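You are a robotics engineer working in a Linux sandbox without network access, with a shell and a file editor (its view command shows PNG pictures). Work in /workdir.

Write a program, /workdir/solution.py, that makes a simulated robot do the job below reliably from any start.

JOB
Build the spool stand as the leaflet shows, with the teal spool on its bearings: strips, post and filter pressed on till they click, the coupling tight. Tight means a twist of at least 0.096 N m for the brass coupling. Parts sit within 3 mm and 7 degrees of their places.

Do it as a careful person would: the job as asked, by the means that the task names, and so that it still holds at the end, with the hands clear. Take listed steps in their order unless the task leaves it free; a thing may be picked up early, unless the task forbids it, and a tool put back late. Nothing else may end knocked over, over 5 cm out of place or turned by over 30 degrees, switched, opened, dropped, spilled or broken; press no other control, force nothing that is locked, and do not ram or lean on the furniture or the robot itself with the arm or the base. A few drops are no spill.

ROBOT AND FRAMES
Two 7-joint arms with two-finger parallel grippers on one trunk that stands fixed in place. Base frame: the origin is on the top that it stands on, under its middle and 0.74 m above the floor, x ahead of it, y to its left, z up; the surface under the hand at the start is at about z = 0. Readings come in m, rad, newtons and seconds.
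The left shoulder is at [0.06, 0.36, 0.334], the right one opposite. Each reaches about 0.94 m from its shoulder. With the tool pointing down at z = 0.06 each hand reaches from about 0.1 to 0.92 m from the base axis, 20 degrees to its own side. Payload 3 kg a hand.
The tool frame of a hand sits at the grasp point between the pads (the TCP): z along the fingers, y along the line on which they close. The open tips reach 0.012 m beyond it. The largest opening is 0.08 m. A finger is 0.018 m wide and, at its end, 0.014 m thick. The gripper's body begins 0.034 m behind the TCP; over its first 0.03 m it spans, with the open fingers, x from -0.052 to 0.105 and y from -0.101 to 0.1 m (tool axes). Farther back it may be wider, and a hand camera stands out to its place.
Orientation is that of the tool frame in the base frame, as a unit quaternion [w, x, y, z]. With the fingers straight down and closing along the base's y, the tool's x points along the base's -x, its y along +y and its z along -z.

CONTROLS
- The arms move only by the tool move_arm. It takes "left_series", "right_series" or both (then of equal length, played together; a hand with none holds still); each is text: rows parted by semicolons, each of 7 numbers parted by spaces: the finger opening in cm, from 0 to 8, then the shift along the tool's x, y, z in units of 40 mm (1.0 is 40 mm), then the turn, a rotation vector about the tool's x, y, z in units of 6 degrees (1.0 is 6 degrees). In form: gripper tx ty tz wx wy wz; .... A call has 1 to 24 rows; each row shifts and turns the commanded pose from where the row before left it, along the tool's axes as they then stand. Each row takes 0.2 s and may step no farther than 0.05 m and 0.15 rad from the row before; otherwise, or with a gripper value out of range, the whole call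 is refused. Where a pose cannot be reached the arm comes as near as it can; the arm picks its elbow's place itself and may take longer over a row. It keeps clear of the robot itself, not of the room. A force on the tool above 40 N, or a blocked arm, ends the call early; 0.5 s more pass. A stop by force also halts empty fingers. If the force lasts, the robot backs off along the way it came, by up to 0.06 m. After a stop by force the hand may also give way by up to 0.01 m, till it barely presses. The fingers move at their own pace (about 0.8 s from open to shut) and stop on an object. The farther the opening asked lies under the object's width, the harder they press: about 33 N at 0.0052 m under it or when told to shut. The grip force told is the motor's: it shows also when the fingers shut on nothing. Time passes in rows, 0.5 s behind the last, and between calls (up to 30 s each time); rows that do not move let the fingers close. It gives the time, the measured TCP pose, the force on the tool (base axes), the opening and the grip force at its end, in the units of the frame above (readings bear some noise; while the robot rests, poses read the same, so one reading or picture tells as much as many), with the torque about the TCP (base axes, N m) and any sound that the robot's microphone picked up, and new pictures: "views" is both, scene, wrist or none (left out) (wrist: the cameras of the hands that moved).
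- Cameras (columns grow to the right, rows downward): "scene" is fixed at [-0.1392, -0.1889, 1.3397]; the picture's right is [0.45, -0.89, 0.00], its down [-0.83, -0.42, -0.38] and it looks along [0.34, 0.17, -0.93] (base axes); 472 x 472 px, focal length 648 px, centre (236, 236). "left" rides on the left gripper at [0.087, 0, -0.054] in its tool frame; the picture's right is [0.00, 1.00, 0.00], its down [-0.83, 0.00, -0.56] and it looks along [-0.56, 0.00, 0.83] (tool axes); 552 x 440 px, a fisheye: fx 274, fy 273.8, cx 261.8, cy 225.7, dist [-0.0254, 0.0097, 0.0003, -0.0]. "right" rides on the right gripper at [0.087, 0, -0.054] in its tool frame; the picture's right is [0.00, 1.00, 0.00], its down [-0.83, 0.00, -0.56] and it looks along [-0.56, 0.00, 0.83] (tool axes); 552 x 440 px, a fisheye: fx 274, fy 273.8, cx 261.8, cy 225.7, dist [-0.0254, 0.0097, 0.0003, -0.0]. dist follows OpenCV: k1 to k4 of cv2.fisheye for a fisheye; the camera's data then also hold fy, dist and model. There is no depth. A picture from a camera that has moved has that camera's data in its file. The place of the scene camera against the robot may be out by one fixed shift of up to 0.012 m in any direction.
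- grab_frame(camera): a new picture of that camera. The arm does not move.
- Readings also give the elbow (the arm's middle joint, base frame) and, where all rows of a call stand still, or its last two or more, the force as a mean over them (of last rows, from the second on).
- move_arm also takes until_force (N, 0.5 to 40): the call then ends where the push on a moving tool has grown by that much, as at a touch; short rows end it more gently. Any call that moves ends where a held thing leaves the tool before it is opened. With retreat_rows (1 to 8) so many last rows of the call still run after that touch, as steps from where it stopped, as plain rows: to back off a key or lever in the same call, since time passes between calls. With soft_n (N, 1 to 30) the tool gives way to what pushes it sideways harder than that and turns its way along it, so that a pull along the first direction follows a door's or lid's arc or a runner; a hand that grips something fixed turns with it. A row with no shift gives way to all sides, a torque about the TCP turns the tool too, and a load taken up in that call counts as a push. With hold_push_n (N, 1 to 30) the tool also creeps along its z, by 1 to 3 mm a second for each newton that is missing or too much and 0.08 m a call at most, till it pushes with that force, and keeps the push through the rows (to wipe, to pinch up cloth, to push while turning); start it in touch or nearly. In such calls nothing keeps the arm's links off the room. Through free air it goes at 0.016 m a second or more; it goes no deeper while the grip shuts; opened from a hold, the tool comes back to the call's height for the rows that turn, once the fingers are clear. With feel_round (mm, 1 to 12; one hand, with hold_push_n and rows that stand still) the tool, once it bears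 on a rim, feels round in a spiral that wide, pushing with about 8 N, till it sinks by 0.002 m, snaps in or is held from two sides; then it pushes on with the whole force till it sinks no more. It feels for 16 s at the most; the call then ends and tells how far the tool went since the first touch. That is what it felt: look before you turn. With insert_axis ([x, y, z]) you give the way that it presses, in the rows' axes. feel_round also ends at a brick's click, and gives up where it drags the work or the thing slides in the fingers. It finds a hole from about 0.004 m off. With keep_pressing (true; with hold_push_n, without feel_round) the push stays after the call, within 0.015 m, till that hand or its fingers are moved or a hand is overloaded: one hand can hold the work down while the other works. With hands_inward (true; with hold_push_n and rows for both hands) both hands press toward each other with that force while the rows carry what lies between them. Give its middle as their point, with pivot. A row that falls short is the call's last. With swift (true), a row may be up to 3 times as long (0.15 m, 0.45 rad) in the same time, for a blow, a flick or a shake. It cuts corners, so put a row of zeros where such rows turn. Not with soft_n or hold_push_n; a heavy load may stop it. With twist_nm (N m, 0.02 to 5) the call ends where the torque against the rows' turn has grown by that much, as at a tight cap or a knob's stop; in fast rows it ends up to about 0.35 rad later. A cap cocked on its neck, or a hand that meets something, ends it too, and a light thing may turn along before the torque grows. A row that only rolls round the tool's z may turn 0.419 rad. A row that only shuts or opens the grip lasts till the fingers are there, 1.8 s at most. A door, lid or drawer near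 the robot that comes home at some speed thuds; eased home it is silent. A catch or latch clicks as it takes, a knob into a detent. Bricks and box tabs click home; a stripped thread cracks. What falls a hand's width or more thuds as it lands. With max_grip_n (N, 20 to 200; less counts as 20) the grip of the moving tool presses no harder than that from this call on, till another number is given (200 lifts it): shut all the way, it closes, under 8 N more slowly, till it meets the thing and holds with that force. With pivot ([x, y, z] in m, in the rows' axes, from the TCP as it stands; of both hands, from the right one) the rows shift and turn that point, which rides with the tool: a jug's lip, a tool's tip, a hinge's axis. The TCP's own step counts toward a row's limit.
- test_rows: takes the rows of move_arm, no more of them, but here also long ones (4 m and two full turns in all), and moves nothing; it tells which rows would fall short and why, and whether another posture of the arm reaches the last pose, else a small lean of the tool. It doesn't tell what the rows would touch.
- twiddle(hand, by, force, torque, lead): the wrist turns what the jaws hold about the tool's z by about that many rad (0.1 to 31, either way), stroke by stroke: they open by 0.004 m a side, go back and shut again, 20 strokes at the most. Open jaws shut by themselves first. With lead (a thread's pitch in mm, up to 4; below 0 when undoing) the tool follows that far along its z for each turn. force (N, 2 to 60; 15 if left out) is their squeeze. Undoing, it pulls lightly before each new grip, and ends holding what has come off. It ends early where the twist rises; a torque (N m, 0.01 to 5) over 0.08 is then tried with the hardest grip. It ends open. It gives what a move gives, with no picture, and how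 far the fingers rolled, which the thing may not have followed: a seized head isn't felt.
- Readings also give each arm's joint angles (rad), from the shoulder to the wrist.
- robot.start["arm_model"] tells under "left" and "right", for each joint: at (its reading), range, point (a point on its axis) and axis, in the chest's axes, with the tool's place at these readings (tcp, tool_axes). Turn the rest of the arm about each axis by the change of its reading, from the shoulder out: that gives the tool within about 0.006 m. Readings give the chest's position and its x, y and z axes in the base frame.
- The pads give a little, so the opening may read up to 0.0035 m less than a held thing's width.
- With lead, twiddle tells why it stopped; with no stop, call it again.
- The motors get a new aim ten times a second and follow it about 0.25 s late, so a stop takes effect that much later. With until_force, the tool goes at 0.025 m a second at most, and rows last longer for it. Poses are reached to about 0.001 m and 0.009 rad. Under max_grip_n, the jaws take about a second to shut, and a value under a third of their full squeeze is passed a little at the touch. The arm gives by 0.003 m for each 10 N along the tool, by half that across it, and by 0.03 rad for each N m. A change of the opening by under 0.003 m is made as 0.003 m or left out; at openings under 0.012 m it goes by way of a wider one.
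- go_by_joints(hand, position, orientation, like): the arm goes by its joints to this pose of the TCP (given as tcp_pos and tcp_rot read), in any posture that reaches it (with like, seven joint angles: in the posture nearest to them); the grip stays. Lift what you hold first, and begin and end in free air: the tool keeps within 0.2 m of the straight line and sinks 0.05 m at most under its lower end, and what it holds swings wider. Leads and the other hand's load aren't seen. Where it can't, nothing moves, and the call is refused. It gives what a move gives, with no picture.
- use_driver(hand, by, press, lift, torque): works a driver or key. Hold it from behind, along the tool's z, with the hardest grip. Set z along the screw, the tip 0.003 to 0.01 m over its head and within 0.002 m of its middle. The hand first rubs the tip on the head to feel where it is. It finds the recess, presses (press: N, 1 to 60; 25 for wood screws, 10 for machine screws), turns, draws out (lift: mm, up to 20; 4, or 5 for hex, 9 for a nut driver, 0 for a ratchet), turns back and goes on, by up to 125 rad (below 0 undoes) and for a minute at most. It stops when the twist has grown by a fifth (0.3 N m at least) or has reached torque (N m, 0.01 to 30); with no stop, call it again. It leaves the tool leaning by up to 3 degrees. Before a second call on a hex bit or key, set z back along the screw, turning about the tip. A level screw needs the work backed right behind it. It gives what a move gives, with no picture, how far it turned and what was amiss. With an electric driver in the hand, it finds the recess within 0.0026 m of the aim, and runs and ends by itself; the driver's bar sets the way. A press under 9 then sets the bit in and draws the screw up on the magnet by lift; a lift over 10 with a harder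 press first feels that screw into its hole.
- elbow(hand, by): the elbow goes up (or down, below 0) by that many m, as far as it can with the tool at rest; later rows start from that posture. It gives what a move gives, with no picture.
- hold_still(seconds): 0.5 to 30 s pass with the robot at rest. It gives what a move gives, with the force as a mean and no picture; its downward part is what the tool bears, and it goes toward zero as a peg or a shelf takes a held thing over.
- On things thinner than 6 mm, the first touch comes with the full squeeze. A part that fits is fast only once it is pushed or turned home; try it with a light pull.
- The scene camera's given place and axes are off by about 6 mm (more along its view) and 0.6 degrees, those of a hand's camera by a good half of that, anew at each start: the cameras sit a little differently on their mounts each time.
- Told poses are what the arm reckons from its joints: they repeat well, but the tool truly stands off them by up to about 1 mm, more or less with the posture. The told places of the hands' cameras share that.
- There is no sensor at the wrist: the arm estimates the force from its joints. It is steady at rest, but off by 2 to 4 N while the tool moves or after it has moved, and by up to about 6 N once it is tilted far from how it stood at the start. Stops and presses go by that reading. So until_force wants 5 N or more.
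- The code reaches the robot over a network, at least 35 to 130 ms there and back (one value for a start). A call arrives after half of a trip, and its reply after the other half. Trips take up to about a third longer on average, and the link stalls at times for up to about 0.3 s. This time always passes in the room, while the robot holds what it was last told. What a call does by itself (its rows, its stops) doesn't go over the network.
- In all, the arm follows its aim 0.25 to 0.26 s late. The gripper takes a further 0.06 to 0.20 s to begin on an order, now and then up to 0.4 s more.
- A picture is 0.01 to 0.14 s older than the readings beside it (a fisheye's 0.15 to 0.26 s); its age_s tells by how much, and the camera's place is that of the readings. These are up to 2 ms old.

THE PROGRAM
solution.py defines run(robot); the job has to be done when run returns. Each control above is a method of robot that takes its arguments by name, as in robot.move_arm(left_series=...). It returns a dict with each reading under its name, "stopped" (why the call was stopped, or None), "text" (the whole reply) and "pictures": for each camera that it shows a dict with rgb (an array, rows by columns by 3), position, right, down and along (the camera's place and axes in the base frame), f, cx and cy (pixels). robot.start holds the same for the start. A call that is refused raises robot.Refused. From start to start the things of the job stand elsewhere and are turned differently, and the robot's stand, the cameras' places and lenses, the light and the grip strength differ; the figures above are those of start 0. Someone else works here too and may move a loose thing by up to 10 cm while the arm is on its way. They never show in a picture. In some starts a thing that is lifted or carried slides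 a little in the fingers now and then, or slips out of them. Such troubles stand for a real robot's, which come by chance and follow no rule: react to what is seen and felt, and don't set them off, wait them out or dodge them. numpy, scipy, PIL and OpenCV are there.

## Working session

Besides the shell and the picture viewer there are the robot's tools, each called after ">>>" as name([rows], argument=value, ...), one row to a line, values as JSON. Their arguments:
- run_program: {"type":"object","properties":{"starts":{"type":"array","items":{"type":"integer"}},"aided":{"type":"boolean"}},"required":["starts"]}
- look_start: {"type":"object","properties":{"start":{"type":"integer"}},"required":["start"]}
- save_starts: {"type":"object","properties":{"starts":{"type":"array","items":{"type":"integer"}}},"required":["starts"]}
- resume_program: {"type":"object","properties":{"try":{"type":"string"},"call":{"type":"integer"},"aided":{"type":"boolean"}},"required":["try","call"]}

Start 0 reads:
clock: 0.0
left_tcp_pos: [0.5621, 0.3682, 0.2389]
left_tcp_rot: [0.0, -0.001, 1.0, 0.0]
left_wrist_force: [0.0, 0.0, 0.0]
left_ft_torque: [0.0, 0.0, 0.0]
left_gripper_width: 0.08
left_grasp_force: 0.1
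left_joint angles: [-0.009, -0.01, -0.007, 2.342, 0.0, 0.81, -0.014]
left_elbow: [0.1389, 0.361, 0.651]
right_tcp_pos: [0.5456, -0.168, 0.2483]
right_tcp_rot: [0.0, -0.001, 1.0, 0.0]
right_wrist_force: [0.0, 0.0, 0.0]
right_ft_torque: [0.0, 0.0, 0.0]
right_gripper_width: 0.08
right_grasp_force: 0.0
right_joint angles: [0.363, 0.028, 0.012, 2.265, 0.0, 0.848, 0.375]
right_elbow: [0.1449, -0.3261, 0.6481]
chest position: [-0.0, 0.0, 0.3339]
chest axes: [[1.0, 0.0004, 0.0], [-0.0004, 1.0, 0.0], [0.0, 0.0, 1.0]]
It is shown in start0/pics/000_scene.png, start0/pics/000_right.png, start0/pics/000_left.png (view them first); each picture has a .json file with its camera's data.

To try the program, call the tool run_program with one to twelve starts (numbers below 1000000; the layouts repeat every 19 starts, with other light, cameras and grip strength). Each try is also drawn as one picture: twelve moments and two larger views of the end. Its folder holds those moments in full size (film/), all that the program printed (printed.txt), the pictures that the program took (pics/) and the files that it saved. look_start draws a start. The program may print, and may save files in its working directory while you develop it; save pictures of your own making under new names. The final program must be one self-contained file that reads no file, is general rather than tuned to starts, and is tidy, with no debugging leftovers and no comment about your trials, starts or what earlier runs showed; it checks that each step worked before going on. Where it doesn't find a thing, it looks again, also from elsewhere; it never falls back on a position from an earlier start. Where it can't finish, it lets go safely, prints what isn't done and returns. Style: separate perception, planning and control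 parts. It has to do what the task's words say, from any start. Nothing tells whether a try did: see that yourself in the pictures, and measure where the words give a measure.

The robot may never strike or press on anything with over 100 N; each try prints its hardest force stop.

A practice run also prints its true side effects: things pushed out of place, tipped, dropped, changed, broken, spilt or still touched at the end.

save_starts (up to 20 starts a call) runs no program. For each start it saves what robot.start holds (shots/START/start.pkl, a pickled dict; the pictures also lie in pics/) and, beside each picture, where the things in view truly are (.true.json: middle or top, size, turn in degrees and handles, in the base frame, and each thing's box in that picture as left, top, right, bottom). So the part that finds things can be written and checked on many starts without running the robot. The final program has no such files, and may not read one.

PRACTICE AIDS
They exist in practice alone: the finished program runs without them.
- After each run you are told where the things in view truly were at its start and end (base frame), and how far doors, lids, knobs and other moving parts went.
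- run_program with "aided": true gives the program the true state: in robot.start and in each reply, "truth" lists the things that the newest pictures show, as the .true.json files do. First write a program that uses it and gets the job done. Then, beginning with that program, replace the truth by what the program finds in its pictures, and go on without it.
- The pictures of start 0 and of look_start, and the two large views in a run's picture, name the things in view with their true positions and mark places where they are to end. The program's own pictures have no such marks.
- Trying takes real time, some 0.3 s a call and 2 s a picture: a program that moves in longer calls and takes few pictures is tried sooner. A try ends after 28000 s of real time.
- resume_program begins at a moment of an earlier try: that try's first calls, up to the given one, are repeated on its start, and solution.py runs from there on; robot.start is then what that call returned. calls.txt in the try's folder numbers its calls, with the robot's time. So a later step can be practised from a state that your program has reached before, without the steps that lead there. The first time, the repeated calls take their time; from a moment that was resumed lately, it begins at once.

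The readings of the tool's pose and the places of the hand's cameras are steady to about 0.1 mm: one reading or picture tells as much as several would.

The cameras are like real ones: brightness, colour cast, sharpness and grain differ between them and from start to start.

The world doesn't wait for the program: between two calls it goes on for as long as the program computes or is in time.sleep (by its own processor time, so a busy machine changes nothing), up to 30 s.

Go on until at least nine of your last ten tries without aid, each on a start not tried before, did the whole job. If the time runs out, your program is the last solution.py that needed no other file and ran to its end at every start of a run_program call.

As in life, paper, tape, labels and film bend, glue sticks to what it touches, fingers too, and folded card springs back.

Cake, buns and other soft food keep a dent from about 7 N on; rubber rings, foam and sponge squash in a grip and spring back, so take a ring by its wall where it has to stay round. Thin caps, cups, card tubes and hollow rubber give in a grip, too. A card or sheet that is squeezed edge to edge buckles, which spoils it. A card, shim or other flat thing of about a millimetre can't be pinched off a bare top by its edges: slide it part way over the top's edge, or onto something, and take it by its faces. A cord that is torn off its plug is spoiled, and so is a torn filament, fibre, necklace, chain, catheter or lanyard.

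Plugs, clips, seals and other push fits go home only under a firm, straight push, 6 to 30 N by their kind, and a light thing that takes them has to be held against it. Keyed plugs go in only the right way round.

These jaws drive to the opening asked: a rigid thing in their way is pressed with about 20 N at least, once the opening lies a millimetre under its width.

```bash
cd /workdir && ls -laR . | head -50 && cat start0/pics/*.json | head -150
```

```text
.:
total 16
drwxr-xr-x  4 agent agent 4096 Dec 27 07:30 .
drwxr-xr-x 22 root  root  4096 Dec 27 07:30 ..
drwxr-xr-x  2 agent agent 4096 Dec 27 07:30 pics
drwxr-xr-x  3 agent agent 4096 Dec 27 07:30 start0

./pics:
total 8
drwxr-xr-x 2 agent agent 4096 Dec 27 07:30 .
drwxr-xr-x 4 agent agent 4096 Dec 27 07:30 ..

./start0:
total 12
drwxr-xr-x 3 agent agent 4096 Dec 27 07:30 .
drwxr-xr-x 4 agent agent 4096 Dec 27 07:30 ..
drwxr-xr-x 2 agent agent 4096 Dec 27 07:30 pics

./start0/pics:
total 1064
drwxr-xr-x 2 agent agent   4096 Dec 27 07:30 .
drwxr-xr-x 3 agent agent   4096 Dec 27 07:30 ..
-rw-r--r-- 1 agent agent    268 Jan  1  1970 000_left.json
-rw-r--r-- 1 agent agent 337446 Jan  1  1970 000_left.png
-rw-r--r-- 1 agent agent    268 Jan  1  1970 000_right.json
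-rw-r--r-- 1 agent agent 349372 Jan  1  1970 000_right.png
-rw-r--r-- 1 agent agent    200 Jan  1  1970 000_scene.json
-rw-r--r-- 1 agent agent 374306 Jan  1  1970 000_scene.png
{"position": [0.4748, 0.3687, 0.292], "right": [-0.0013, 1.0, -0.0006], "down": [0.8262, 0.0014, 0.5634], "along": [0.5634, 0.0002, -0.8262], "f": 274.0, "cx": 261.8, "cy": 225.7, "fy": 273.8, "dist": [-0.0254, 0.0097, 0.0003, -0.0], "model": "fisheye", "age_s": 0.16}{"position": [0.46, -0.1689, 0.3021], "right": [-0.0003, 1.0, 0.0002], "down": [0.8262, 0.0002, 0.5633], "along": [0.5633, 0.0003, -0.8262], "f": 274.0, "cx": 261.8, "cy": 225.7, "fy": 273.8, "dist": [-0.0254, 0.0097, 0.0003, -0.0], "model": "fisheye", "age_s": 0.222}{"position": [-0.1392, -0.1889, 1.3397], "right": [0.4535, -0.8913, 0.0], "down": [-0.8258, -0.4202, -0.3762], "along": [0.3352, 0.1706, -0.9266], "f": 648.4, "cx": 236.0, "cy": 236.0, "age_s": 0.041}
```

View /workdir/start0/pics/000_scene.png

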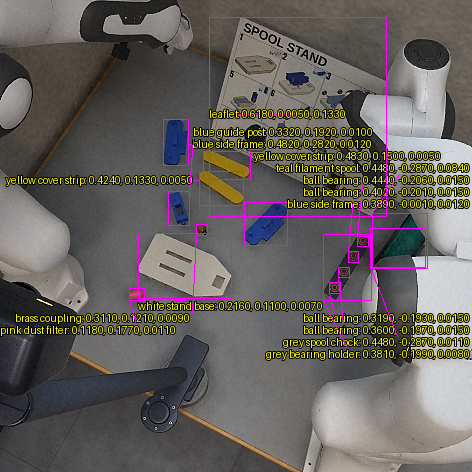

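View /workdir/start0/pics/000_right.png

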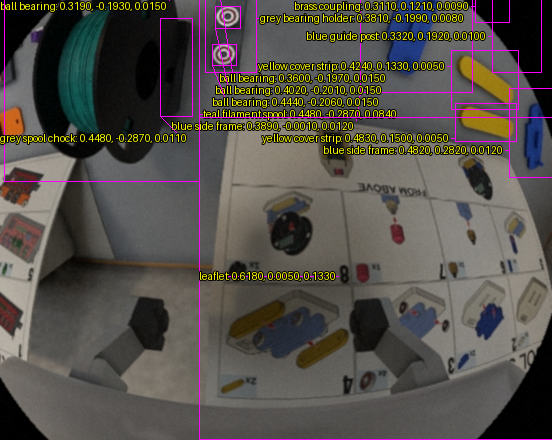

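View /workdir/start0/pics/000_left.png

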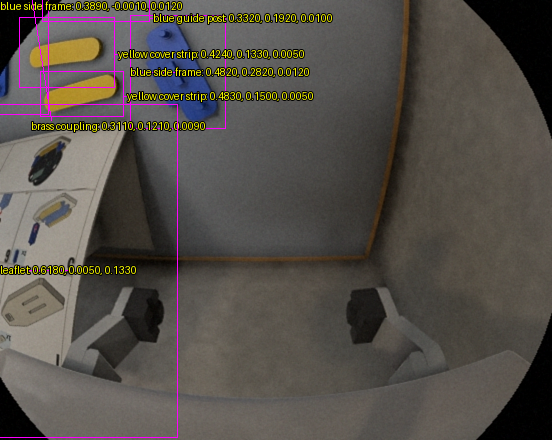

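>>> save_starts(starts=[0,1,2,3,4,5,6,7,8,9,10,11,12,13,14,15,16,17,18])

```text
shots/0: start.pkl, pics/000_scene.true.json, pics/000_right.true.json, pics/000_left.true.json
shots/1: start.pkl, pics/000_scene.true.json, pics/000_right.true.json, pics/000_left.true.json
shots/2: start.pkl, pics/000_scene.true.json, pics/000_right.true.json, pics/000_left.true.json
shots/3: start.pkl, pics/000_scene.true.json, pics/000_right.true.json, pics/000_left.true.json
shots/4: start.pkl, pics/000_scene.true.json, pics/000_right.true.json, pics/000_left.true.json
shots/5: start.pkl, pics/000_scene.true.json, pics/000_right.true.json, pics/000_left.true.json
shots/6: start.pkl, pics/000_scene.true.json, pics/000_right.true.json, pics/000_left.true.json
shots/7: start.pkl, pics/000_scene.true.json, pics/000_right.true.json, pics/000_left.true.json
shots/8: start.pkl, pics/000_scene.true.json, pics/000_right.true.json, pics/000_left.true.json
shots/9: start.pkl, pics/000_scene.true.json, pics/000_right.true.json, pics/000_left.true.json
shots/10: start.pkl, pics/000_scene.true.json, pics/000_right.true.json, pics/000_left.true.json
shots/11: start.pkl, pics/000_scene.true.json, pics/000_right.true.json, pics/000_left.true.json
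shots/12: start.pkl, pics/000_scene.true.json, pics/000_right.true.json, pics/000_left.true.json
shots/13: start.pkl, pics/000_scene.true.json, pics/000_right.true.json, pics/000_left.true.json
shots/14: start.pkl, pics/000_scene.true.json, pics/000_right.true.json, pics/000_left.true.json
shots/15: start.pkl, pics/000_scene.true.json, pics/000_right.true.json, pics/000_left.true.json
shots/16: start.pkl, pics/000_scene.true.json, pics/000_right.true.json, pics/000_left.true.json
shots/17: start.pkl, pics/000_scene.true.json, pics/000_right.true.json, pics/000_left.true.json
shots/18: start.pkl, pics/000_scene.true.json, pics/000_right.true.json, pics/000_left.true.json
```

```bash
cd /workdir && ls -R shots | head -40; nproc; free -g; python3 -c "import cv2, scipy, numpy; print(cv2.__version__, scipy.__version__, numpy.__version__)"; pip list 2>/dev/null | head -80
```

```text
shots:
0
1
10
11
12
13
14
15
16
17
18
2
3
4
5
6
7
8
9

shots/0:
pics
start.pkl

shots/0/pics:
000_left.json
000_left.png
000_left.true.json
000_right.json
000_right.png
000_right.true.json
000_scene.json
000_scene.png
000_scene.true.json

shots/1:
pics
start.pkl

2
               total        used        free      shared  buff/cache   available
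Mem:               3           0           3           0           0           3
Swap:              0           0           0
4.12.0 1.16.1 2.3.5
```

```bash
cd /workdir && cat shots/0/pics/000_scene.true.json; echo; python3 -c "
import pickle
s=pickle.load(open('shots/0/start.pkl','rb'))
for k,v in s.items():
    if k=='pictures':
        for c,p in v.items(): print(c,{kk:(vv if kk!='rgb' else vv.shape) for kk,vv in p.items()})
    else: print(k,':',v)
"; python3 --version; which gcc g++ cc; python3 -c "import matplotlib" 
```

```text
{"time_s": 0.0, "things": [{"name": "white stand base", "centre": [0.216, 0.11, 0.007], "size": [0.1, 0.192, 0.014], "yaw": -177.0, "tilt": 0, "foot_top_z": [0.0, 0.014], "box": [138, 233, 231, 298]}, {"name": "blue side frame", "centre": [0.482, 0.282, 0.012], "size": [0.118, 0.049, 0.024], "yaw": 23.0, "tilt": 0, "foot_top_z": [0.0, 0.024], "box": [163, 119, 188, 165]}, {"name": "blue side frame", "centre": [0.389, -0.001, 0.012], "size": [0.118, 0.049, 0.024], "yaw": -16.0, "tilt": 0, "foot_top_z": [0.0, 0.024], "box": [244, 202, 287, 245]}, {"name": "ball bearing", "centre": [0.319, -0.193, 0.015], "size": [0.022, 0.022, 0.007], "yaw": -96.0, "tilt": 0, "foot_top_z": [0.011, 0.018], "box": [329, 282, 340, 293]}, {"name": "ball bearing", "centre": [0.36, -0.197, 0.015], "size": [0.022, 0.022, 0.007], "yaw": -96.0, "tilt": 0, "foot_top_z": [0.011, 0.018], "box": [338, 267, 349, 277]}, {"name": "ball bearing", "centre": [0.402, -0.201, 0.015], "size": [0.022, 0.022, 0.007], "yaw": -96.0, "tilt": 0, "foot_top_z": [0.011, 0.018], "box": [348, 251, 358, 262]}, {"name": "ball bearing", "centre": [0.444, -0.206, 0.015], "size": [0.022, 0.022, 0.007], "yaw": -96.0, "tilt": 0, "foot_top_z": [0.011, 0.018], "box": [357, 236, 368, 246]}, {"name":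 "teal filament spool", "centre": [0.448, -0.287, 0.084], "size": [0.16, 0.16, 0.056], "yaw": -10.0, "tilt": 90, "foot_top_z": [0.004, 0.164], "box": [372, 213, 427, 268]}, {"name": "yellow cover strip", "centre": [0.424, 0.133, 0.005], "size": [0.118, 0.028, 0.009], "yaw": -100.0, "tilt": 0, "foot_top_z": [0.0, 0.009], "box": [199, 171, 243, 205]}, {"name": "yellow cover strip", "centre": [0.483, 0.15, 0.005], "size": [0.118, 0.028, 0.009], "yaw": -90.0, "tilt": 0, "foot_top_z": [0.0, 0.009], "box": [203, 151, 250, 179]}, {"name": "blue guide post", "centre": [0.332, 0.192, 0.01], "size": [0.026, 0.02, 0.077], "yaw": -45.0, "tilt": 90, "foot_top_z": [0.0, 0.02], "box": [168, 191, 189, 225]}, {"name": "brass coupling", "centre": [0.311, 0.121, 0.009], "size": [0.018, 0.021, 0.023], "yaw": -113.0, "tilt": 90, "foot_top_z": [0.0, 0.018], "box": [196, 224, 207, 235]}, {"name": "pink dust filter", "centre": [0.118, 0.177, 0.011], "size": [0.022, 0.022, 0.028], "yaw": -51.0, "tilt": 90, "foot_top_z": [0.0, 0.022], "box": [129, 288, 144, 300]}, {"name": "leaflet", "centre": [0.618, 0.005, 0.133], "size": [0.42, 0.193, 0.265], "yaw": -92.0, "tilt": 0, "foot_top_z": [0.0, 0.265], "box": [209, 17, 386, 216]}, {"name": "grey spool chock", "centre": [0.448, -0.287, 0.011], "size": [0.072, 0.104, 0.022], "yaw": -100.0, "tilt": 0, "foot_top_z": [0.0, 0.022], "box": [370, 228, 425, 267]}, {"name": "grey bearing holder", "centre": [0.381, -0.199, 0.008], "size": [0.032, 0.16, 0.016], "yaw": -96.0, "tilt": 0, "foot_top_z": [0.0, 0.016], "box": [323, 234, 371, 300]}]}
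stopped : None
text : clock: 0.0
left_tcp_pos: [0.5621, 0.3682, 0.2389]
left_tcp_rot: [0.0, -0.001, 1.0, 0.0]
left_wrist_force: [0.0, 0.0, 0.0]
left_ft_torque: [0.0, 0.0, 0.0]
left_gripper_width: 0.08
left_grasp_force: 0.1
left_joint angles: [-0.009, -0.01, -0.007, 2.342, 0.0, 0.81, -0.014]
left_elbow: [0.1389, 0.361, 0.651]
right_tcp_pos: [0.5456, -0.168, 0.2483]
right_tcp_rot: [0.0, -0.001, 1.0, 0.0]
right_wrist_force: [0.0, 0.0, 0.0]
right_ft_torque: [0.0, 0.0, 0.0]
right_gripper_width: 0.08
right_grasp_force: 0.0
right_joint angles: [0.363, 0.028, 0.012, 2.265, 0.0, 0.848, 0.375]
right_elbow: [0.1449, -0.3261, 0.6481]
chest position: [-0.0, 0.0, 0.3339]
chest axes: [[1.0, 0.0004, 0.0], [-0.0004, 1.0, 0.0], [0.0, 0.0, 1.0]]
clock : 0.0
left_tcp_pos : [0.5621, 0.3682, 0.2389]
left_tcp_rot : [0.0, -0.001, 1.0, 0.0]
left_wrist_force : [0.0, 0.0, 0.0]
left_ft_torque : [0.0, 0.0, 0.0]
left_gripper_width : 0.08
left_grasp_force : 0.1
left_joint angles : [-0.009, -0.01, -0.007, 2.342, 0.0, 0.81, -0.014]
left_elbow : [0.1389, 0.361, 0.651]
right_tcp_pos : [0.5456, -0.168, 0.2483]
right_tcp_rot : [0.0, -0.001, 1.0, 0.0]
right_wrist_force : [0.0, 0.0, 0.0]
right_ft_torque : [0.0, 0.0, 0.0]
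right_gripper_width : 0.08
right_grasp_force : 0.0
right_joint angles : [0.363, 0.028, 0.012, 2.265, 0.0, 0.848, 0.375]
right_elbow : [0.1449, -0.3261, 0.6481]
chest position : [-0.0, 0.0, 0.3339]
chest axes : [[1.0, 0.0004, 0.0], [-0.0004, 1.0, 0.0], [0.0, 0.0, 1.0]]
scene {'position': array([-0.1392, -0.1889,  1.3397]), 'right': array([ 0.4535, -0.8913,  0.    ]), 'down': array([-0.8258, -0.4202, -0.3762]), 'along': array([ 0.3352,  0.1706, -0.9266]), 'f': 648.4, 'cx': 236.0, 'cy': 236.0, 'age_s': 0.041, 'rgb': (472, 472, 3)}
right {'position': array([ 0.46  , -0.1689,  0.3021]), 'right': array([-3.e-04,  1.e+00,  2.e-04]), 'down': array([8.262e-01, 2.000e-04, 5.633e-01]), 'along': array([ 5.633e-01,  3.000e-04, -8.262e-01]), 'f': 274.0, 'cx': 261.8, 'cy': 225.7, 'fy': 273.8, 'dist': array([-0.0254,  0.0097,  0.0003, -0.    ]), 'model': 'fisheye', 'age_s': 0.222, 'rgb': (440, 552, 3)}
left {'position': array([0.4748, 0.3687, 0.292 ]), 'right': array([-1.3e-03,  1.0e+00, -6.0e-04]), 'down': array([0.8262, 0.0014, 0.5634]), 'along': array([ 5.634e-01,  2.000e-04, -8.262e-01]), 'f': 274.0, 'cx': 261.8, 'cy': 225.7, 'fy': 273.8, 'dist': array([-0.0254,  0.0097,  0.0003, -0.    ]), 'model': 'fisheye', 'age_s': 0.16, 'rgb': (440, 552, 3)}
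arm_model : {'left': {'at': [-0.00925, -0.0103, -0.00646, 2.34153, 0.00017, 0.80983, -0.01396], 'range': [[-2.86234, 2.86234], [-1.72788, 1.72788], [-2.86234, 2.86234], [0.10472, 3.03687], [-2.86234, 2.86234], [-0.57596, 3.12414], [-3.64774, 2.07694]], 'point': [[0.06, 0.36, 0.0], [0.06, 0.36, 0.0], [0.0568, 0.36, 0.316], [0.1392, 0.3613, 0.3169], [0.4743, 0.3665, 0.1119], [0.4743, 0.3665, 0.1119], [0.5623, 0.3679, 0.005]], 'axis': [[0.0, 0.0, -1.0], [-0.0093, 1.0, 0.0], [0.0102, 0.0001, -0.9999], [-0.0158, 0.9999, -0.0001], [-0.7244, -0.0114, 0.6893], [-0.0159, 0.9999, -0.0002], [-0.0004, 0.0002, 1.0]], 'slides': [False, False, False, False, False, False, False], 'tcp': [0.5623, 0.3679, -0.095], 'tool_axes': [[-1.0, -0.0019, -0.0004], [-0.0019, 1.0, -0.0002], [0.0004, -0.0002, -1.0]]}, 'right': {'at': [0.36373, 0.02845, 0.01274, 2.26544, 0.0, 0.84753, 0.37542], 'range': [[-2.86234, 2.86234], [-1.72788, 1.72788], [-2.86234, 2.86234], [0.10472, 3.03687], [-2.86234, 2.86234], [-0.57596, 3.12414], [-3.64774, 2.07694]], 'point': [[0.06, -0.36, 0.0], [0.06, -0.36, 0.0], [0.0684, -0.3568, 0.3159], [0.1451, -0.3265, 0.3136], [0.4636, -0.2005, 0.1214], [0.4636, -0.2005, 0.1214], [0.5454, -0.1681, 0.0144]], 'axis': [[0.0, 0.0, 1.0], [-0.3557, 0.9346, 0.0], [0.0265, 0.0101, 0.9996], [-0.3676, 0.93, 0.0004], [0.6972, 0.2759, -0.6616], [-0.3676, 0.93, 0.0004], [0.0002, 0.0005, -1.0]], 'slides': [False, False, False, False, False, False, False], 'tcp': [0.5455, -0.1681, -0.0856], 'tool_axes': [[-1.0, -0.0009, -0.0002], [-0.0009, 1.0, 0.0005], [0.0002, 0.0005, -1.0]]}}
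Python 3.13.15which: no gcc in (/usr/local/sbin:/usr/local/bin:/usr/sbin:/usr/bin:/sbin:/bin)
which: no g++ in (/usr/local/sbin:/usr/local/bin:/usr/sbin:/usr/bin:/sbin:/bin)
which: no cc in (/usr/local/sbin:/usr/local/bin:/usr/sbin:/usr/bin:/sbin:/bin)
Traceback (most recent call last):
  File "<string>", line 1, in <module>
    import matplotlib
ModuleNotFoundError: No module named 'matplotlib'
```

```bash
cd /workdir && mkdir -p tmp && python3 -c "
import cv2, numpy as np
ims=[cv2.imread(f'shots/{i}/pics/000_scene.png') for i in range(19)]
print([i.shape for i in ims])
ims=[cv2.resize(i,(472,472)) for i in ims]
for i,im in enumerate(ims): cv2.putText(im,str(i),(5,25),0,0.8,(0,255,0),2)
ims.append(ims[0]*0)
cv2.imwrite('tmp/a.png',np.vstack([np.hstack(ims[r*4:r*4+4]) for r in range(3)]))
cv2.imwrite('tmp/b.png',np.vstack([np.hstack(ims[r*4:r*4+4]) for r in range(3,5)]))
"
```

```text
[(472, 472, 3), (472, 472, 3), (472, 472, 3), (472, 472, 3), (472, 472, 3), (472, 472, 3), (472, 472, 3), (472, 472, 3), (472, 472, 3), (472, 472, 3), (472, 472, 3), (472, 472, 3), (472, 472, 3), (472, 472, 3), (472, 472, 3), (472, 472, 3), (472, 472, 3), (472, 472, 3), (472, 472, 3)]
```

View /workdir/tmp/a.png

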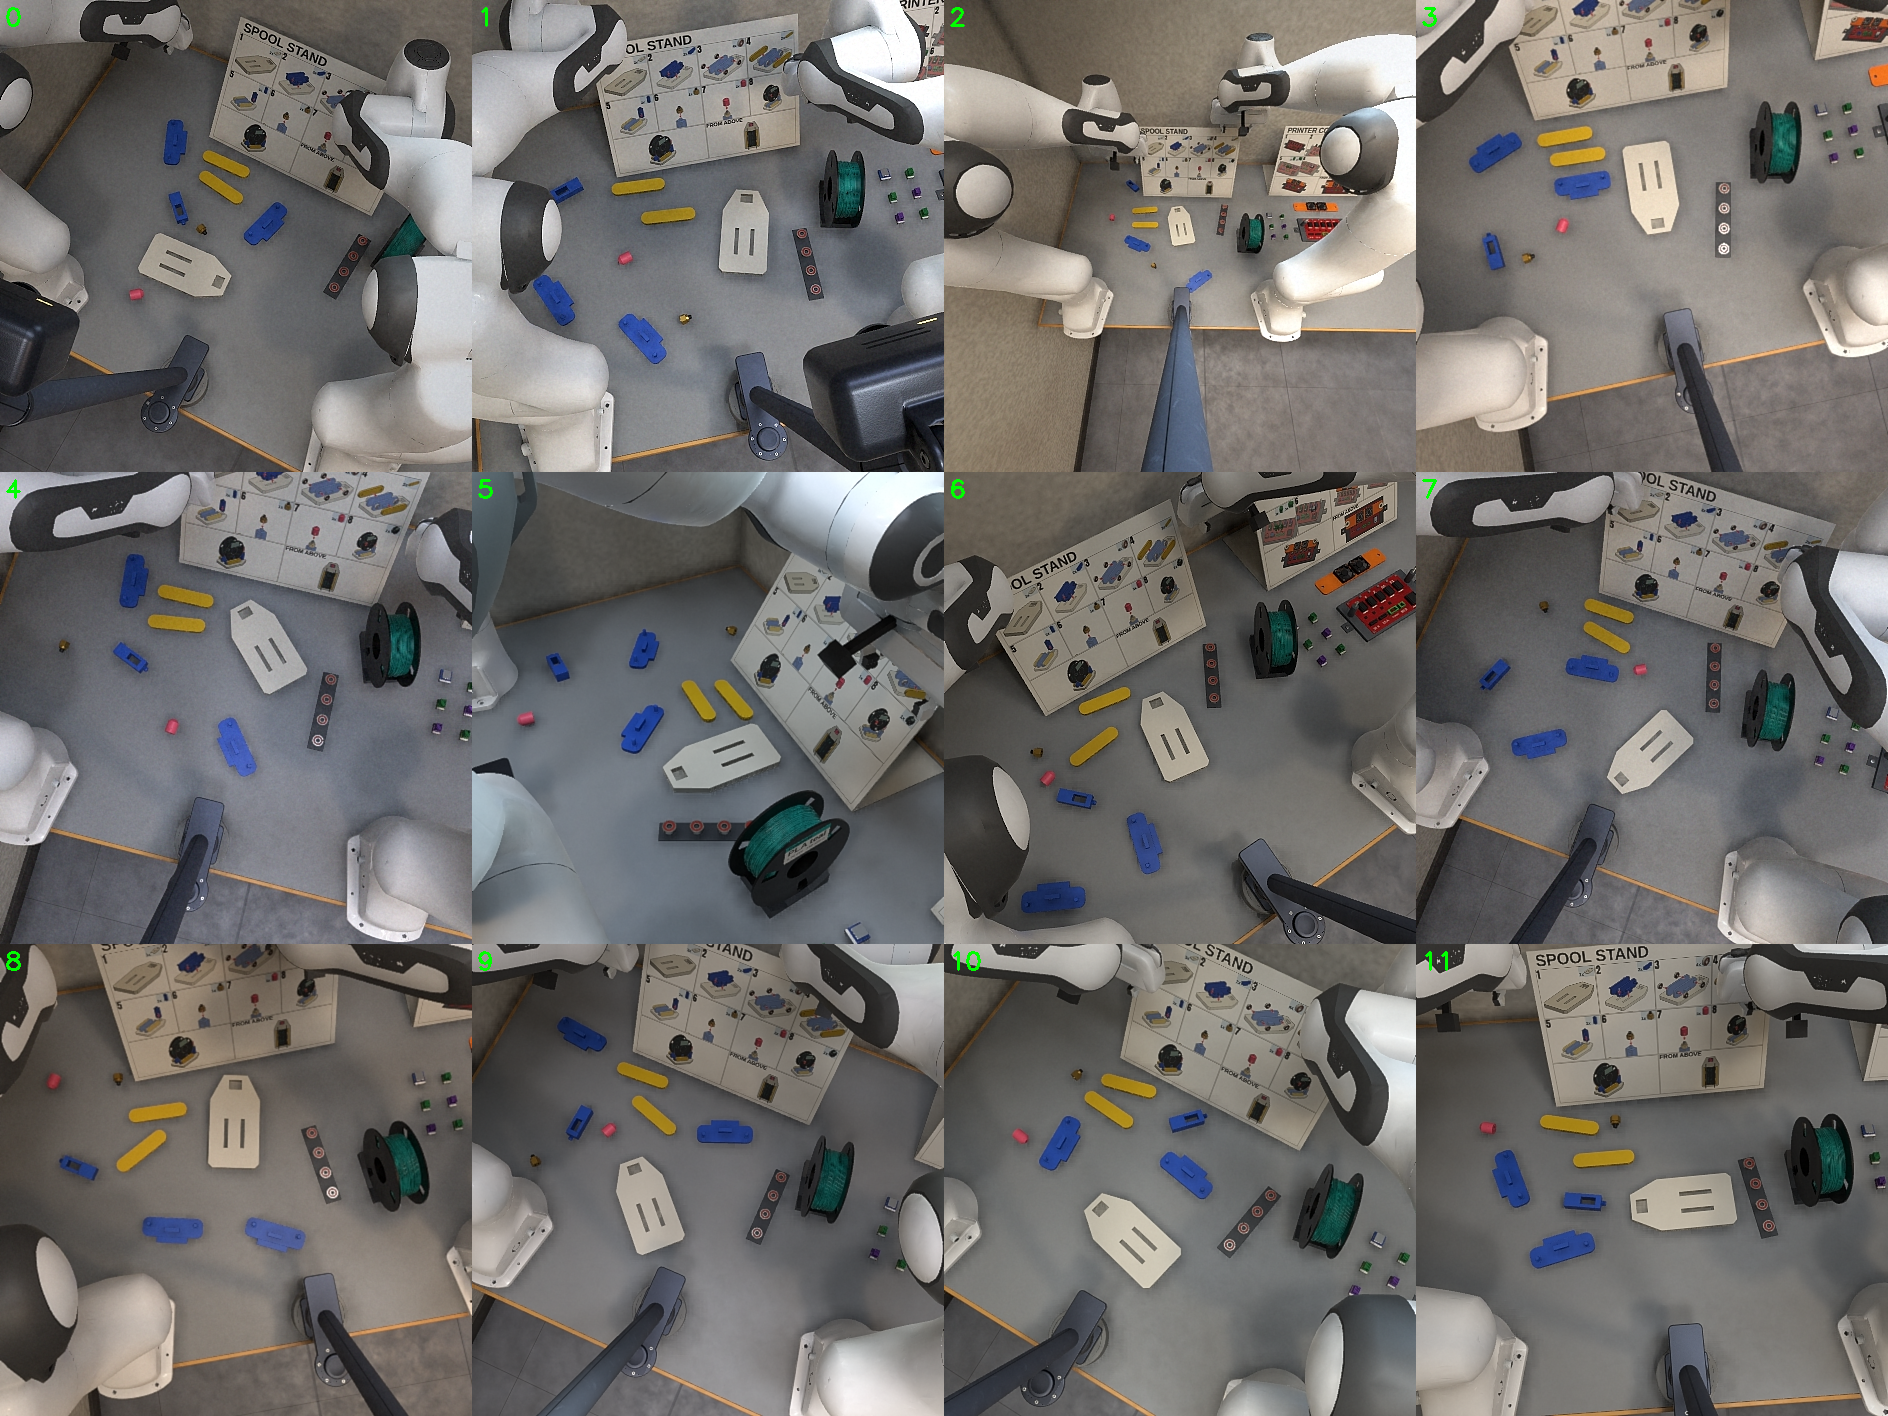

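View /workdir/tmp/b.png

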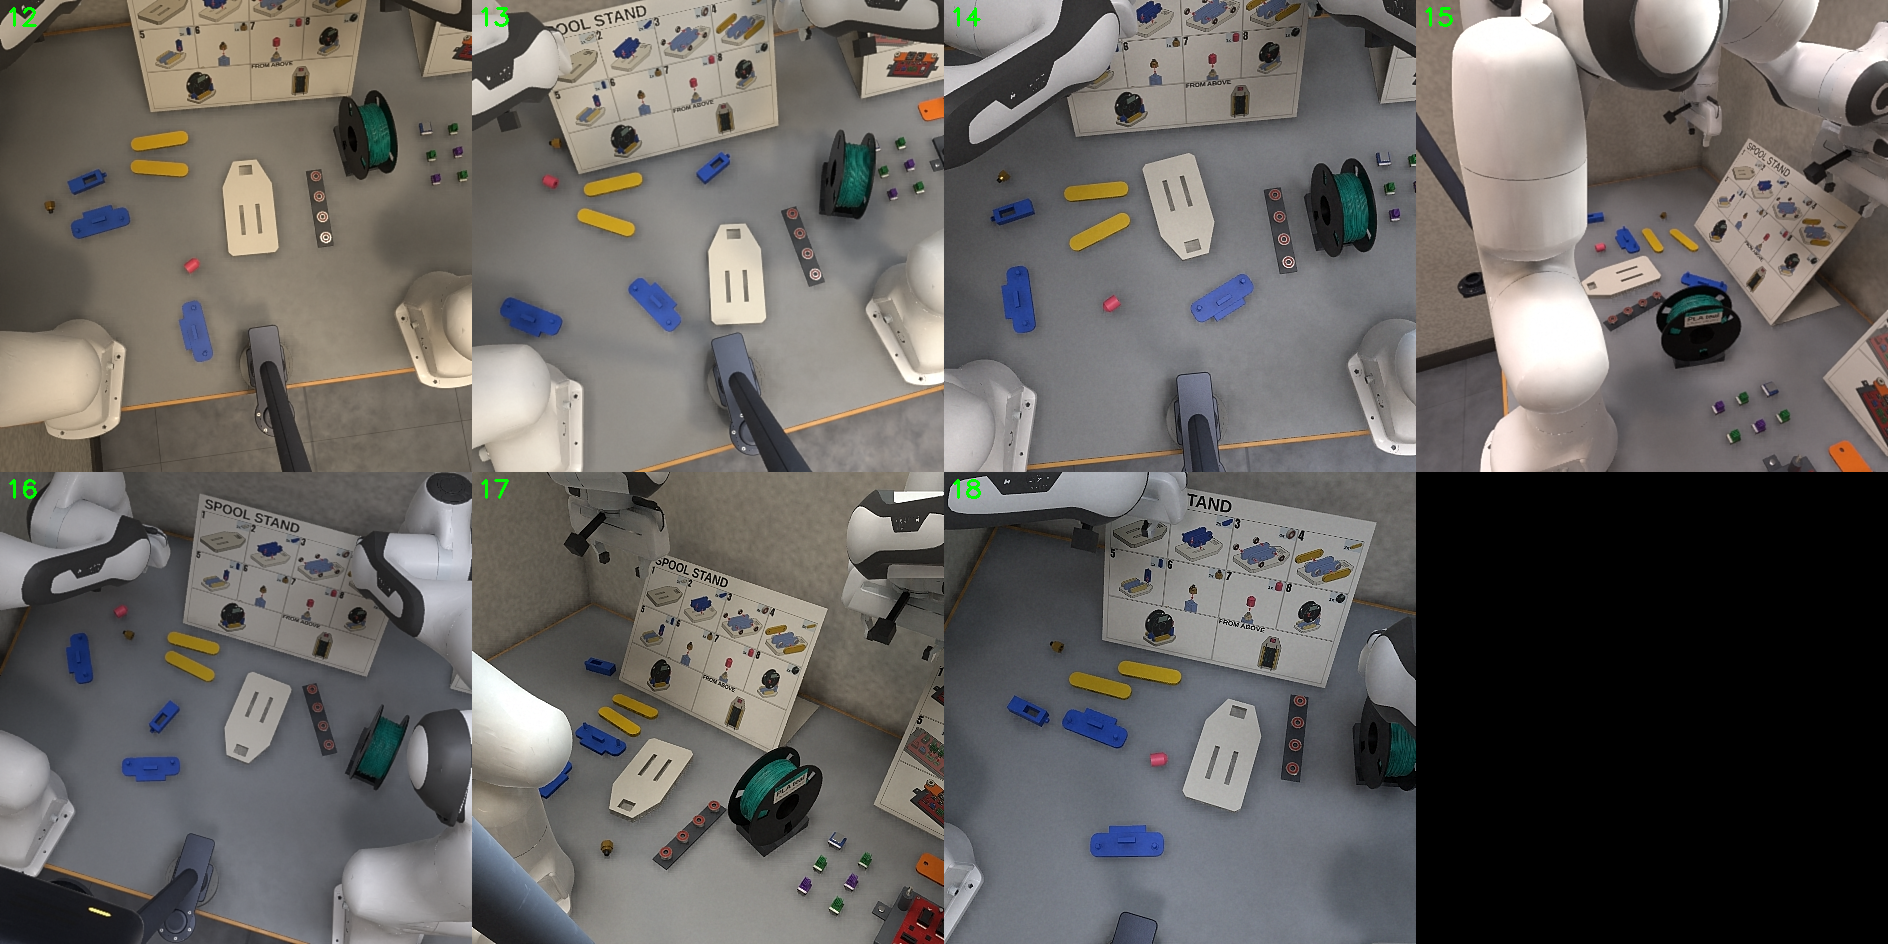

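```bash
cd /workdir && python3 -c "
import json,pickle
for i in range(19):
    d={}
    names=[]
    th=json.load(open(f'shots/{i}/pics/000_scene.true.json'))['things']
    s=pickle.load(open(f'shots/{i}/start.pkl','rb'))
    print('==',i,s['left_tcp_pos'],s['right_tcp_pos'],s['chest position'], s['pictures']['scene']['position'])
    print('  '+'; '.join(f\"{t['name'].split()[-1]} {t['centre'][0]:.3f},{t['centre'][1]:.3f} y{t['yaw']:.0f} t{t['tilt']}\" for t in th if t['name']!='ball bearing'))
    if i<4: print([ (t['name'],t['size']) for t in th if t['name']!='ball bearing'])
"
```

```text
== 0 [0.5621, 0.3682, 0.2389] [0.5456, -0.168, 0.2483] [-0.0, 0.0, 0.3339] [-0.1392 -0.1889  1.3397]
  base 0.216,0.110 y-177 t0; frame 0.482,0.282 y23 t0; frame 0.389,-0.001 y-16 t0; spool 0.448,-0.287 y-10 t90; strip 0.424,0.133 y-100 t0; strip 0.483,0.150 y-90 t0; post 0.332,0.192 y-45 t90; coupling 0.311,0.121 y-113 t90; filter 0.118,0.177 y-51 t90; leaflet 0.618,0.005 y-92 t0; chock 0.448,-0.287 y-100 t0; holder 0.381,-0.199 y-96 t0
[('white stand base', [0.1, 0.192, 0.014]), ('blue side frame', [0.118, 0.049, 0.024]), ('blue side frame', [0.118, 0.049, 0.024]), ('teal filament spool', [0.16, 0.16, 0.056]), ('yellow cover strip', [0.118, 0.028, 0.009]), ('yellow cover strip', [0.118, 0.028, 0.009]), ('blue guide post', [0.026, 0.02, 0.077]), ('brass coupling', [0.018, 0.021, 0.023]), ('pink dust filter', [0.022, 0.022, 0.028]), ('leaflet', [0.42, 0.193, 0.265]), ('grey spool chock', [0.072, 0.104, 0.022]), ('grey bearing holder', [0.032, 0.16, 0.016])]
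== 1 [0.6095, 0.2215, 0.2971] [0.4655, -0.2329, 0.3122] [0.0001, -0.0001, 0.3339] [-0.157   0.1209  1.2868]
  base 0.353,-0.060 y-106 t0; frame 0.169,0.188 y32 t0; frame 0.284,0.354 y26 t0; spool 0.375,-0.270 y-13 t90; strip 0.422,0.095 y-94 t0; strip 0.505,0.147 y-93 t0; post 0.522,0.307 y-159 t90; coupling 0.189,0.099 y-80 t90; filter 0.341,0.202 y107 t90; chock 0.375,-0.270 y-103 t0; leaflet 0.634,-0.020 y-90 t0; module 0.425,-0.395 y-90 t0
[('white stand base', [0.1, 0.192, 0.014]), ('blue side frame', [0.118, 0.049, 0.024]), ('blue side frame', [0.118, 0.049, 0.024]), ('teal filament spool', [0.16, 0.16, 0.056]), ('yellow cover strip', [0.118, 0.028, 0.009]), ('yellow cover strip', [0.118, 0.028, 0.009]), ('blue guide post', [0.026, 0.02, 0.077]), ('brass coupling', [0.018, 0.021, 0.023]), ('pink dust filter', [0.022, 0.022, 0.028]), ('grey spool chock', [0.072, 0.104, 0.022]), ('leaflet', [0.42, 0.193, 0.265]), ('blue radio module', [0.023, 0.025, 0.014])]
== 2 [0.5131, 0.2243, 0.2549] [0.6311, -0.1985, 0.2934] [0.0001, -0.0003, 0.3339] [-9.160e-02  5.000e-04  8.749e-01]
  base 0.370,0.009 y-80 t0; frame 0.125,-0.066 y127 t0; frame 0.276,0.196 y-114 t0; spool 0.296,-0.273 y-3 t90; strip 0.371,0.167 y-90 t0; strip 0.448,0.175 y-85 t0; post 0.586,0.248 y137 t90; filter 0.407,0.319 y-2 t90; leaflet 0.623,-0.024 y-91 t0; holder 0.404,-0.182 y-102 t0; module 0.425,-0.395 y-90 t0; driver 0.365,-0.395 y-90 t0
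[('white stand base', [0.1, 0.192, 0.014]), ('blue side frame', [0.118, 0.049, 0.024]), ('blue side frame', [0.118, 0.049, 0.024]), ('teal filament spool', [0.16, 0.16, 0.056]), ('yellow cover strip', [0.118, 0.028, 0.009]), ('yellow cover strip', [0.118, 0.028, 0.009]), ('blue guide post', [0.026, 0.02, 0.077]), ('pink dust filter', [0.022, 0.022, 0.028]), ('leaflet', [0.42, 0.193, 0.265]), ('grey bearing holder', [0.032, 0.16, 0.016]), ('blue radio module', [0.023, 0.025, 0.014]), ('green motor driver', [0.015, 0.02, 0.022])]
== 3 [0.5876, 0.2258, 0.2875] [0.6109, -0.253, 0.3007] [-0.0, -0.0, 0.334] [0.1033 0.0439 1.0605]
  base 0.329,-0.006 y87 t0; frame 0.478,0.307 y112 t0; frame 0.364,0.135 y-92 t0; spool 0.353,-0.260 y-12 t90; strip 0.428,0.135 y-93 t0; strip 0.477,0.153 y-91 t0; post 0.266,0.341 y96 t90; coupling 0.238,0.272 y-83 t90; filter 0.290,0.191 y-32 t90; leaflet 0.617,-0.002 y-91 t0; module 0.425,-0.395 y-90 t0; chock 0.353,-0.260 y-102 t0
[('white stand base', [0.1, 0.192, 0.014]), ('blue side frame', [0.118, 0.049, 0.024]), ('blue side frame', [0.118, 0.049, 0.024]), ('teal filament spool', [0.16, 0.16, 0.056]), ('yellow cover strip', [0.118, 0.028, 0.009]), ('yellow cover strip', [0.118, 0.028, 0.009]), ('blue guide post', [0.026, 0.02, 0.077]), ('brass coupling', [0.018, 0.021, 0.023]), ('pink dust filter', [0.022, 0.022, 0.028]), ('leaflet', [0.42, 0.193, 0.265]), ('blue radio module', [0.023, 0.025, 0.014]), ('grey spool chock', [0.072, 0.104, 0.022])]
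== 4 [0.5107, 0.1979, 0.269] [0.5099, -0.3058, 0.2512] [0.0002, 0.0, 0.3341] [ 0.0585 -0.048   1.0153]
  base 0.402,-0.024 y-47 t0; frame 0.184,-0.017 y-142 t0; frame 0.474,0.269 y7 t0; spool 0.433,-0.259 y16 t90; strip 0.404,0.160 y-82 t0; strip 0.466,0.157 y-90 t0; post 0.308,0.226 y-23 t90; coupling 0.300,0.369 y173 t90; filter 0.195,0.112 y-5 t90; chock 0.433,-0.259 y-74 t0; module 0.425,-0.395 y-90 t0; driver 0.365,-0.395 y-90 t0
== 5 [0.6399, 0.2608, 0.3071] [0.5069, -0.2621, 0.3169] [0.0, -0.0001, 0.334] [ 0.1158 -0.5921  0.7223]
  base 0.395,-0.046 y90 t0; frame 0.301,0.090 y-137 t0; frame 0.391,0.301 y57 t0; spool 0.380,-0.283 y6 t90; strip 0.426,0.109 y-90 t0; strip 0.488,0.083 y-86 t0; post 0.207,0.324 y-177 t90; coupling 0.584,0.279 y122 t90; filter 0.115,0.197 y176 t90; chock 0.380,-0.283 y-84 t0; module 0.425,-0.395 y-90 t0; leaflet 0.634,-0.020 y-90 t0
== 6 [0.6251, 0.2462, 0.2457] [0.594, -0.2948, 0.2681] [0.0001, 0.0, 0.334] [0.0463 0.179  1.0072]
  base 0.356,-0.013 y-99 t0; frame 0.194,0.147 y-14 t0; frame 0.203,0.346 y62 t0; spool 0.393,-0.302 y-27 t90; strip 0.420,0.136 y-83 t0; strip 0.499,0.065 y-99 t0; post 0.339,0.219 y-45 t90; coupling 0.474,0.244 y49 t90; filter 0.410,0.248 y-70 t90; leaflet 0.634,-0.020 y-90 t0; module 0.425,-0.395 y-90 t0; chock 0.393,-0.302 y-117 t0
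== 7 [0.5688, 0.1983, 0.275] [0.5186, -0.2511, 0.2898] [-0.0, 0.0001, 0.3339] [ 0.1263 -0.0754  0.9923]
  base 0.204,-0.043 y63 t0; frame 0.146,0.184 y-57 t0; frame 0.346,0.137 y99 t0; spool 0.365,-0.248 y11 t90; strip 0.422,0.133 y-101 t0; strip 0.483,0.150 y-90 t0; post 0.253,0.336 y-111 t90; coupling 0.440,0.291 y-144 t90; filter 0.376,0.037 y122 t90; leaflet 0.619,-0.019 y-89 t0; chock 0.365,-0.248 y-79 t0; module 0.425,-0.395 y-90 t0
== 8 [0.542, 0.4337, 0.2786] [0.5801, -0.0325, 0.315] [-0.0001, -0.0001, 0.334] [0.112  0.137  1.0462]
  base 0.398,0.093 y-101 t0; frame 0.201,0.249 y-102 t0; frame 0.157,0.055 y-115 t0; spool 0.243,-0.180 y6 t90; strip 0.369,0.287 y-60 t0; strip 0.443,0.243 y-91 t0; post 0.357,0.417 y149 t90; coupling 0.524,0.313 y178 t90; filter 0.541,0.444 y151 t90; leaflet 0.620,0.073 y-88 t0; module 0.425,-0.295 y-90 t0; holder 0.284,-0.063 y-82 t0
== 9 [0.4709, 0.3271, 0.2941] [0.5933, -0.0712, 0.2854] [0.0, -0.0002, 0.3342] [ 0.0313 -0.0752  0.9865]
  base 0.181,0.113 y-46 t0; frame 0.470,0.411 y-97 t0; frame 0.388,0.027 y112 t0; spool 0.346,-0.196 y9 t90; strip 0.362,0.180 y-109 t0; strip 0.437,0.242 y-88 t0; post 0.279,0.317 y-92 t90; coupling 0.173,0.366 y52 t90; filter 0.294,0.252 y-22 t90; leaflet 0.573,0.075 y-91 t0; chock 0.346,-0.196 y-81 t0; holder 0.274,-0.116 y-91 t0
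== 10 [0.5215, 0.2255, 0.2631] [0.5658, -0.2066, 0.2693] [0.0, 0.0, 0.334] [ 0.084  -0.1517  0.9784]
  base 0.199,0.019 y-14 t0; frame 0.294,0.232 y4 t0; frame 0.364,-0.017 y79 t0; spool 0.404,-0.281 y10 t90; strip 0.403,0.190 y-96 t0; strip 0.469,0.182 y-77 t0; post 0.461,0.035 y46 t90; coupling 0.440,0.288 y-11 t90; filter 0.265,0.309 y-99 t90; leaflet 0.612,0.022 y-90 t0; chock 0.404,-0.281 y-80 t0; module 0.425,-0.395 y-90 t0
== 11 [0.5624, 0.3021, 0.2906] [0.5374, -0.1796, 0.2629] [-0.0001, -0.0, 0.3338] [-0.0082  0.0441  0.9762]
  base 0.302,-0.020 y2 t0; frame 0.234,0.206 y104 t0; frame 0.373,0.305 y-161 t0; spool 0.340,-0.264 y2 t90; strip 0.403,0.123 y-89 t0; strip 0.480,0.188 y-103 t0; post 0.316,0.160 y-9 t90; coupling 0.478,0.098 y177 t90; filter 0.483,0.349 y75 t90; leaflet 0.626,0.007 y-88 t0; chock 0.340,-0.264 y-88 t0; holder 0.307,-0.163 y-81 t0
== 12 [0.6222, 0.2789, 0.2829] [0.6073, -0.2354, 0.2774] [-0.0001, -0.0, 0.3341] [0.1099 0.0442 1.0281]
  base 0.309,-0.011 y-92 t0; frame 0.077,0.128 y-173 t0; frame 0.322,0.292 y99 t0; spool 0.402,-0.247 y6 t90; strip 0.413,0.160 y-102 t0; strip 0.471,0.153 y-88 t0; post 0.404,0.306 y16 t90; coupling 0.360,0.388 y-175 t90; filter 0.207,0.116 y-59 t90; leaflet 0.623,-0.049 y-93 t0; chock 0.402,-0.247 y-84 t0; module 0.425,-0.395 y-90 t0
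== 13 [0.5106, 0.2303, 0.2555] [0.4817, -0.2853, 0.2802] [-0.0002, 0.0, 0.334] [-0.0257  0.0475  0.9899]
  base 0.192,-0.054 y-102 t0; frame 0.177,0.103 y30 t0; frame 0.206,0.339 y-126 t0; spool 0.301,-0.297 y-22 t90; strip 0.355,0.164 y-123 t0; strip 0.430,0.134 y-91 t0; post 0.413,-0.072 y27 t90; coupling 0.549,0.231 y77 t90; filter 0.467,0.255 y48 t90; leaflet 0.568,-0.013 y-90 t0; module 0.375,-0.395 y-90 t0; chock 0.301,-0.297 y-112 t0
== 14 [0.5138, 0.1321, 0.321] [0.5421, -0.2587, 0.3219] [-0.0, -0.0001, 0.334] [0.0731 0.023  1.0011]
  base 0.368,-0.011 y100 t0; frame 0.192,-0.069 y-64 t0; frame 0.228,0.293 y-174 t0; spool 0.319,-0.277 y4 t90; strip 0.337,0.140 y-68 t0; strip 0.414,0.142 y-90 t0; post 0.387,0.297 y-166 t90; coupling 0.457,0.313 y132 t90; filter 0.204,0.129 y121 t90; leaflet 0.622,-0.036 y-90 t0; module 0.425,-0.395 y-90 t0; driver 0.365,-0.395 y-90 t0
== 15 [0.5726, 0.2543, 0.2514] [0.6291, -0.2526, 0.3092] [-0.0002, 0.0002, 0.334] [ 0.0782 -0.703   0.663 ]
  base 0.246,0.004 y96 t0; frame 0.435,-0.091 y-44 t0; frame 0.308,0.157 y-87 t0; spool 0.333,-0.261 y-10 t90; strip 0.381,0.131 y-88 t0; strip 0.467,0.100 y-76 t0; post 0.238,0.302 y-96 t90; coupling 0.461,0.241 y46 t90; filter 0.230,0.144 y8 t90; leaflet 0.620,-0.055 y-91 t0; module 0.425,-0.395 y-90 t0; driver 0.415,-0.450 y-90 t0
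== 16 [0.4871, 0.281, 0.2751] [0.5926, -0.2306, 0.2504] [-0.0, 0.0001, 0.334] [-0.0817 -0.0984  1.2807]
  base 0.352,-0.026 y84 t0; frame 0.378,0.378 y-152 t0; frame 0.188,0.149 y-72 t0; spool 0.338,-0.278 y-9 t90; strip 0.428,0.141 y-102 t0; strip 0.483,0.150 y-90 t0; post 0.297,0.158 y-113 t90; coupling 0.462,0.294 y77 t90; filter 0.511,0.327 y-37 t90; leaflet 0.615,-0.025 y-92 t0; holder 0.392,-0.157 y-60 t0; module 0.425,-0.395 y-90 t0
== 17 [0.4719, 0.5049, 0.3479] [0.5913, 0.035, 0.3084] [-0.0, 0.0001, 0.334] [-0.1521 -0.1589  0.7731]
  base 0.336,0.353 y102 t0; frame 0.217,0.500 y6 t0; frame 0.352,0.504 y-86 t0; spool 0.386,0.109 y-15 t90; strip 0.421,0.514 y-94 t0; strip 0.477,0.520 y-85 t0; post 0.529,0.686 y-166 t90; coupling 0.176,0.301 y-136 t90; filter 0.170,0.702 y-75 t90; leaflet 0.626,0.409 y-89 t0; module 0.425,0.005 y-90 t0; leaflet 0.634,-0.220 y-90 t0
== 18 [0.5441, 0.1633, 0.3224] [0.4294, -0.2977, 0.2478] [0.0002, -0.0, 0.3341] [ 0.0299 -0.0877  0.9425]
  base 0.370,-0.053 y-92 t0; frame 0.182,0.065 y106 t0; frame 0.359,0.179 y83 t0; spool 0.432,-0.300 y12 t90; strip 0.436,0.198 y-91 t0; strip 0.484,0.119 y-87 t0; post 0.351,0.300 y-11 t90; coupling 0.491,0.304 y77 t90; filter 0.327,0.053 y-67 t90; chock 0.432,-0.300 y-78 t0; module 0.425,-0.395 y-90 t0; driver 0.365,-0.395 y-90 t0
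```

>>> look_start(start=3)

```text
clock: 0.0
left_tcp_pos: [0.5876, 0.2258, 0.2875]
left_tcp_rot: [0.0, 0.0, 1.0, -0.001]
left_wrist_force: [0.0, 0.0, 0.0]
left_ft_torque: [0.0, 0.0, 0.0]
left_gripper_width: 0.08
left_grasp_force: 0.1
left_joint angles: [0.171, 0.037, 0.079, 2.143, -0.003, 0.96, 0.25]
left_elbow: [0.151, 0.3379, 0.647]
right_tcp_pos: [0.6109, -0.253, 0.3007]
right_tcp_rot: [0.0, 0.0, 1.0, 0.0]
right_wrist_force: [0.0, 0.0, 0.0]
right_ft_torque: [0.0, 0.0, 0.0]
right_gripper_width: 0.08
right_grasp_force: 0.1
right_joint angles: [0.103, 0.072, 0.089, 2.065, -0.007, 1.007, 0.197]
right_elbow: [0.1631, -0.342, 0.6429]
chest position: [-0.0, -0.0, 0.334]
chest axes: [[1.0, 0.0004, 0.0], [-0.0004, 1.0, 0.0], [0.0, 0.0, 1.0]]
pictures: runs/002_start3/pics/000_scene.png, runs/002_start3/pics/000_right.png, runs/002_start3/pics/000_left.png
```

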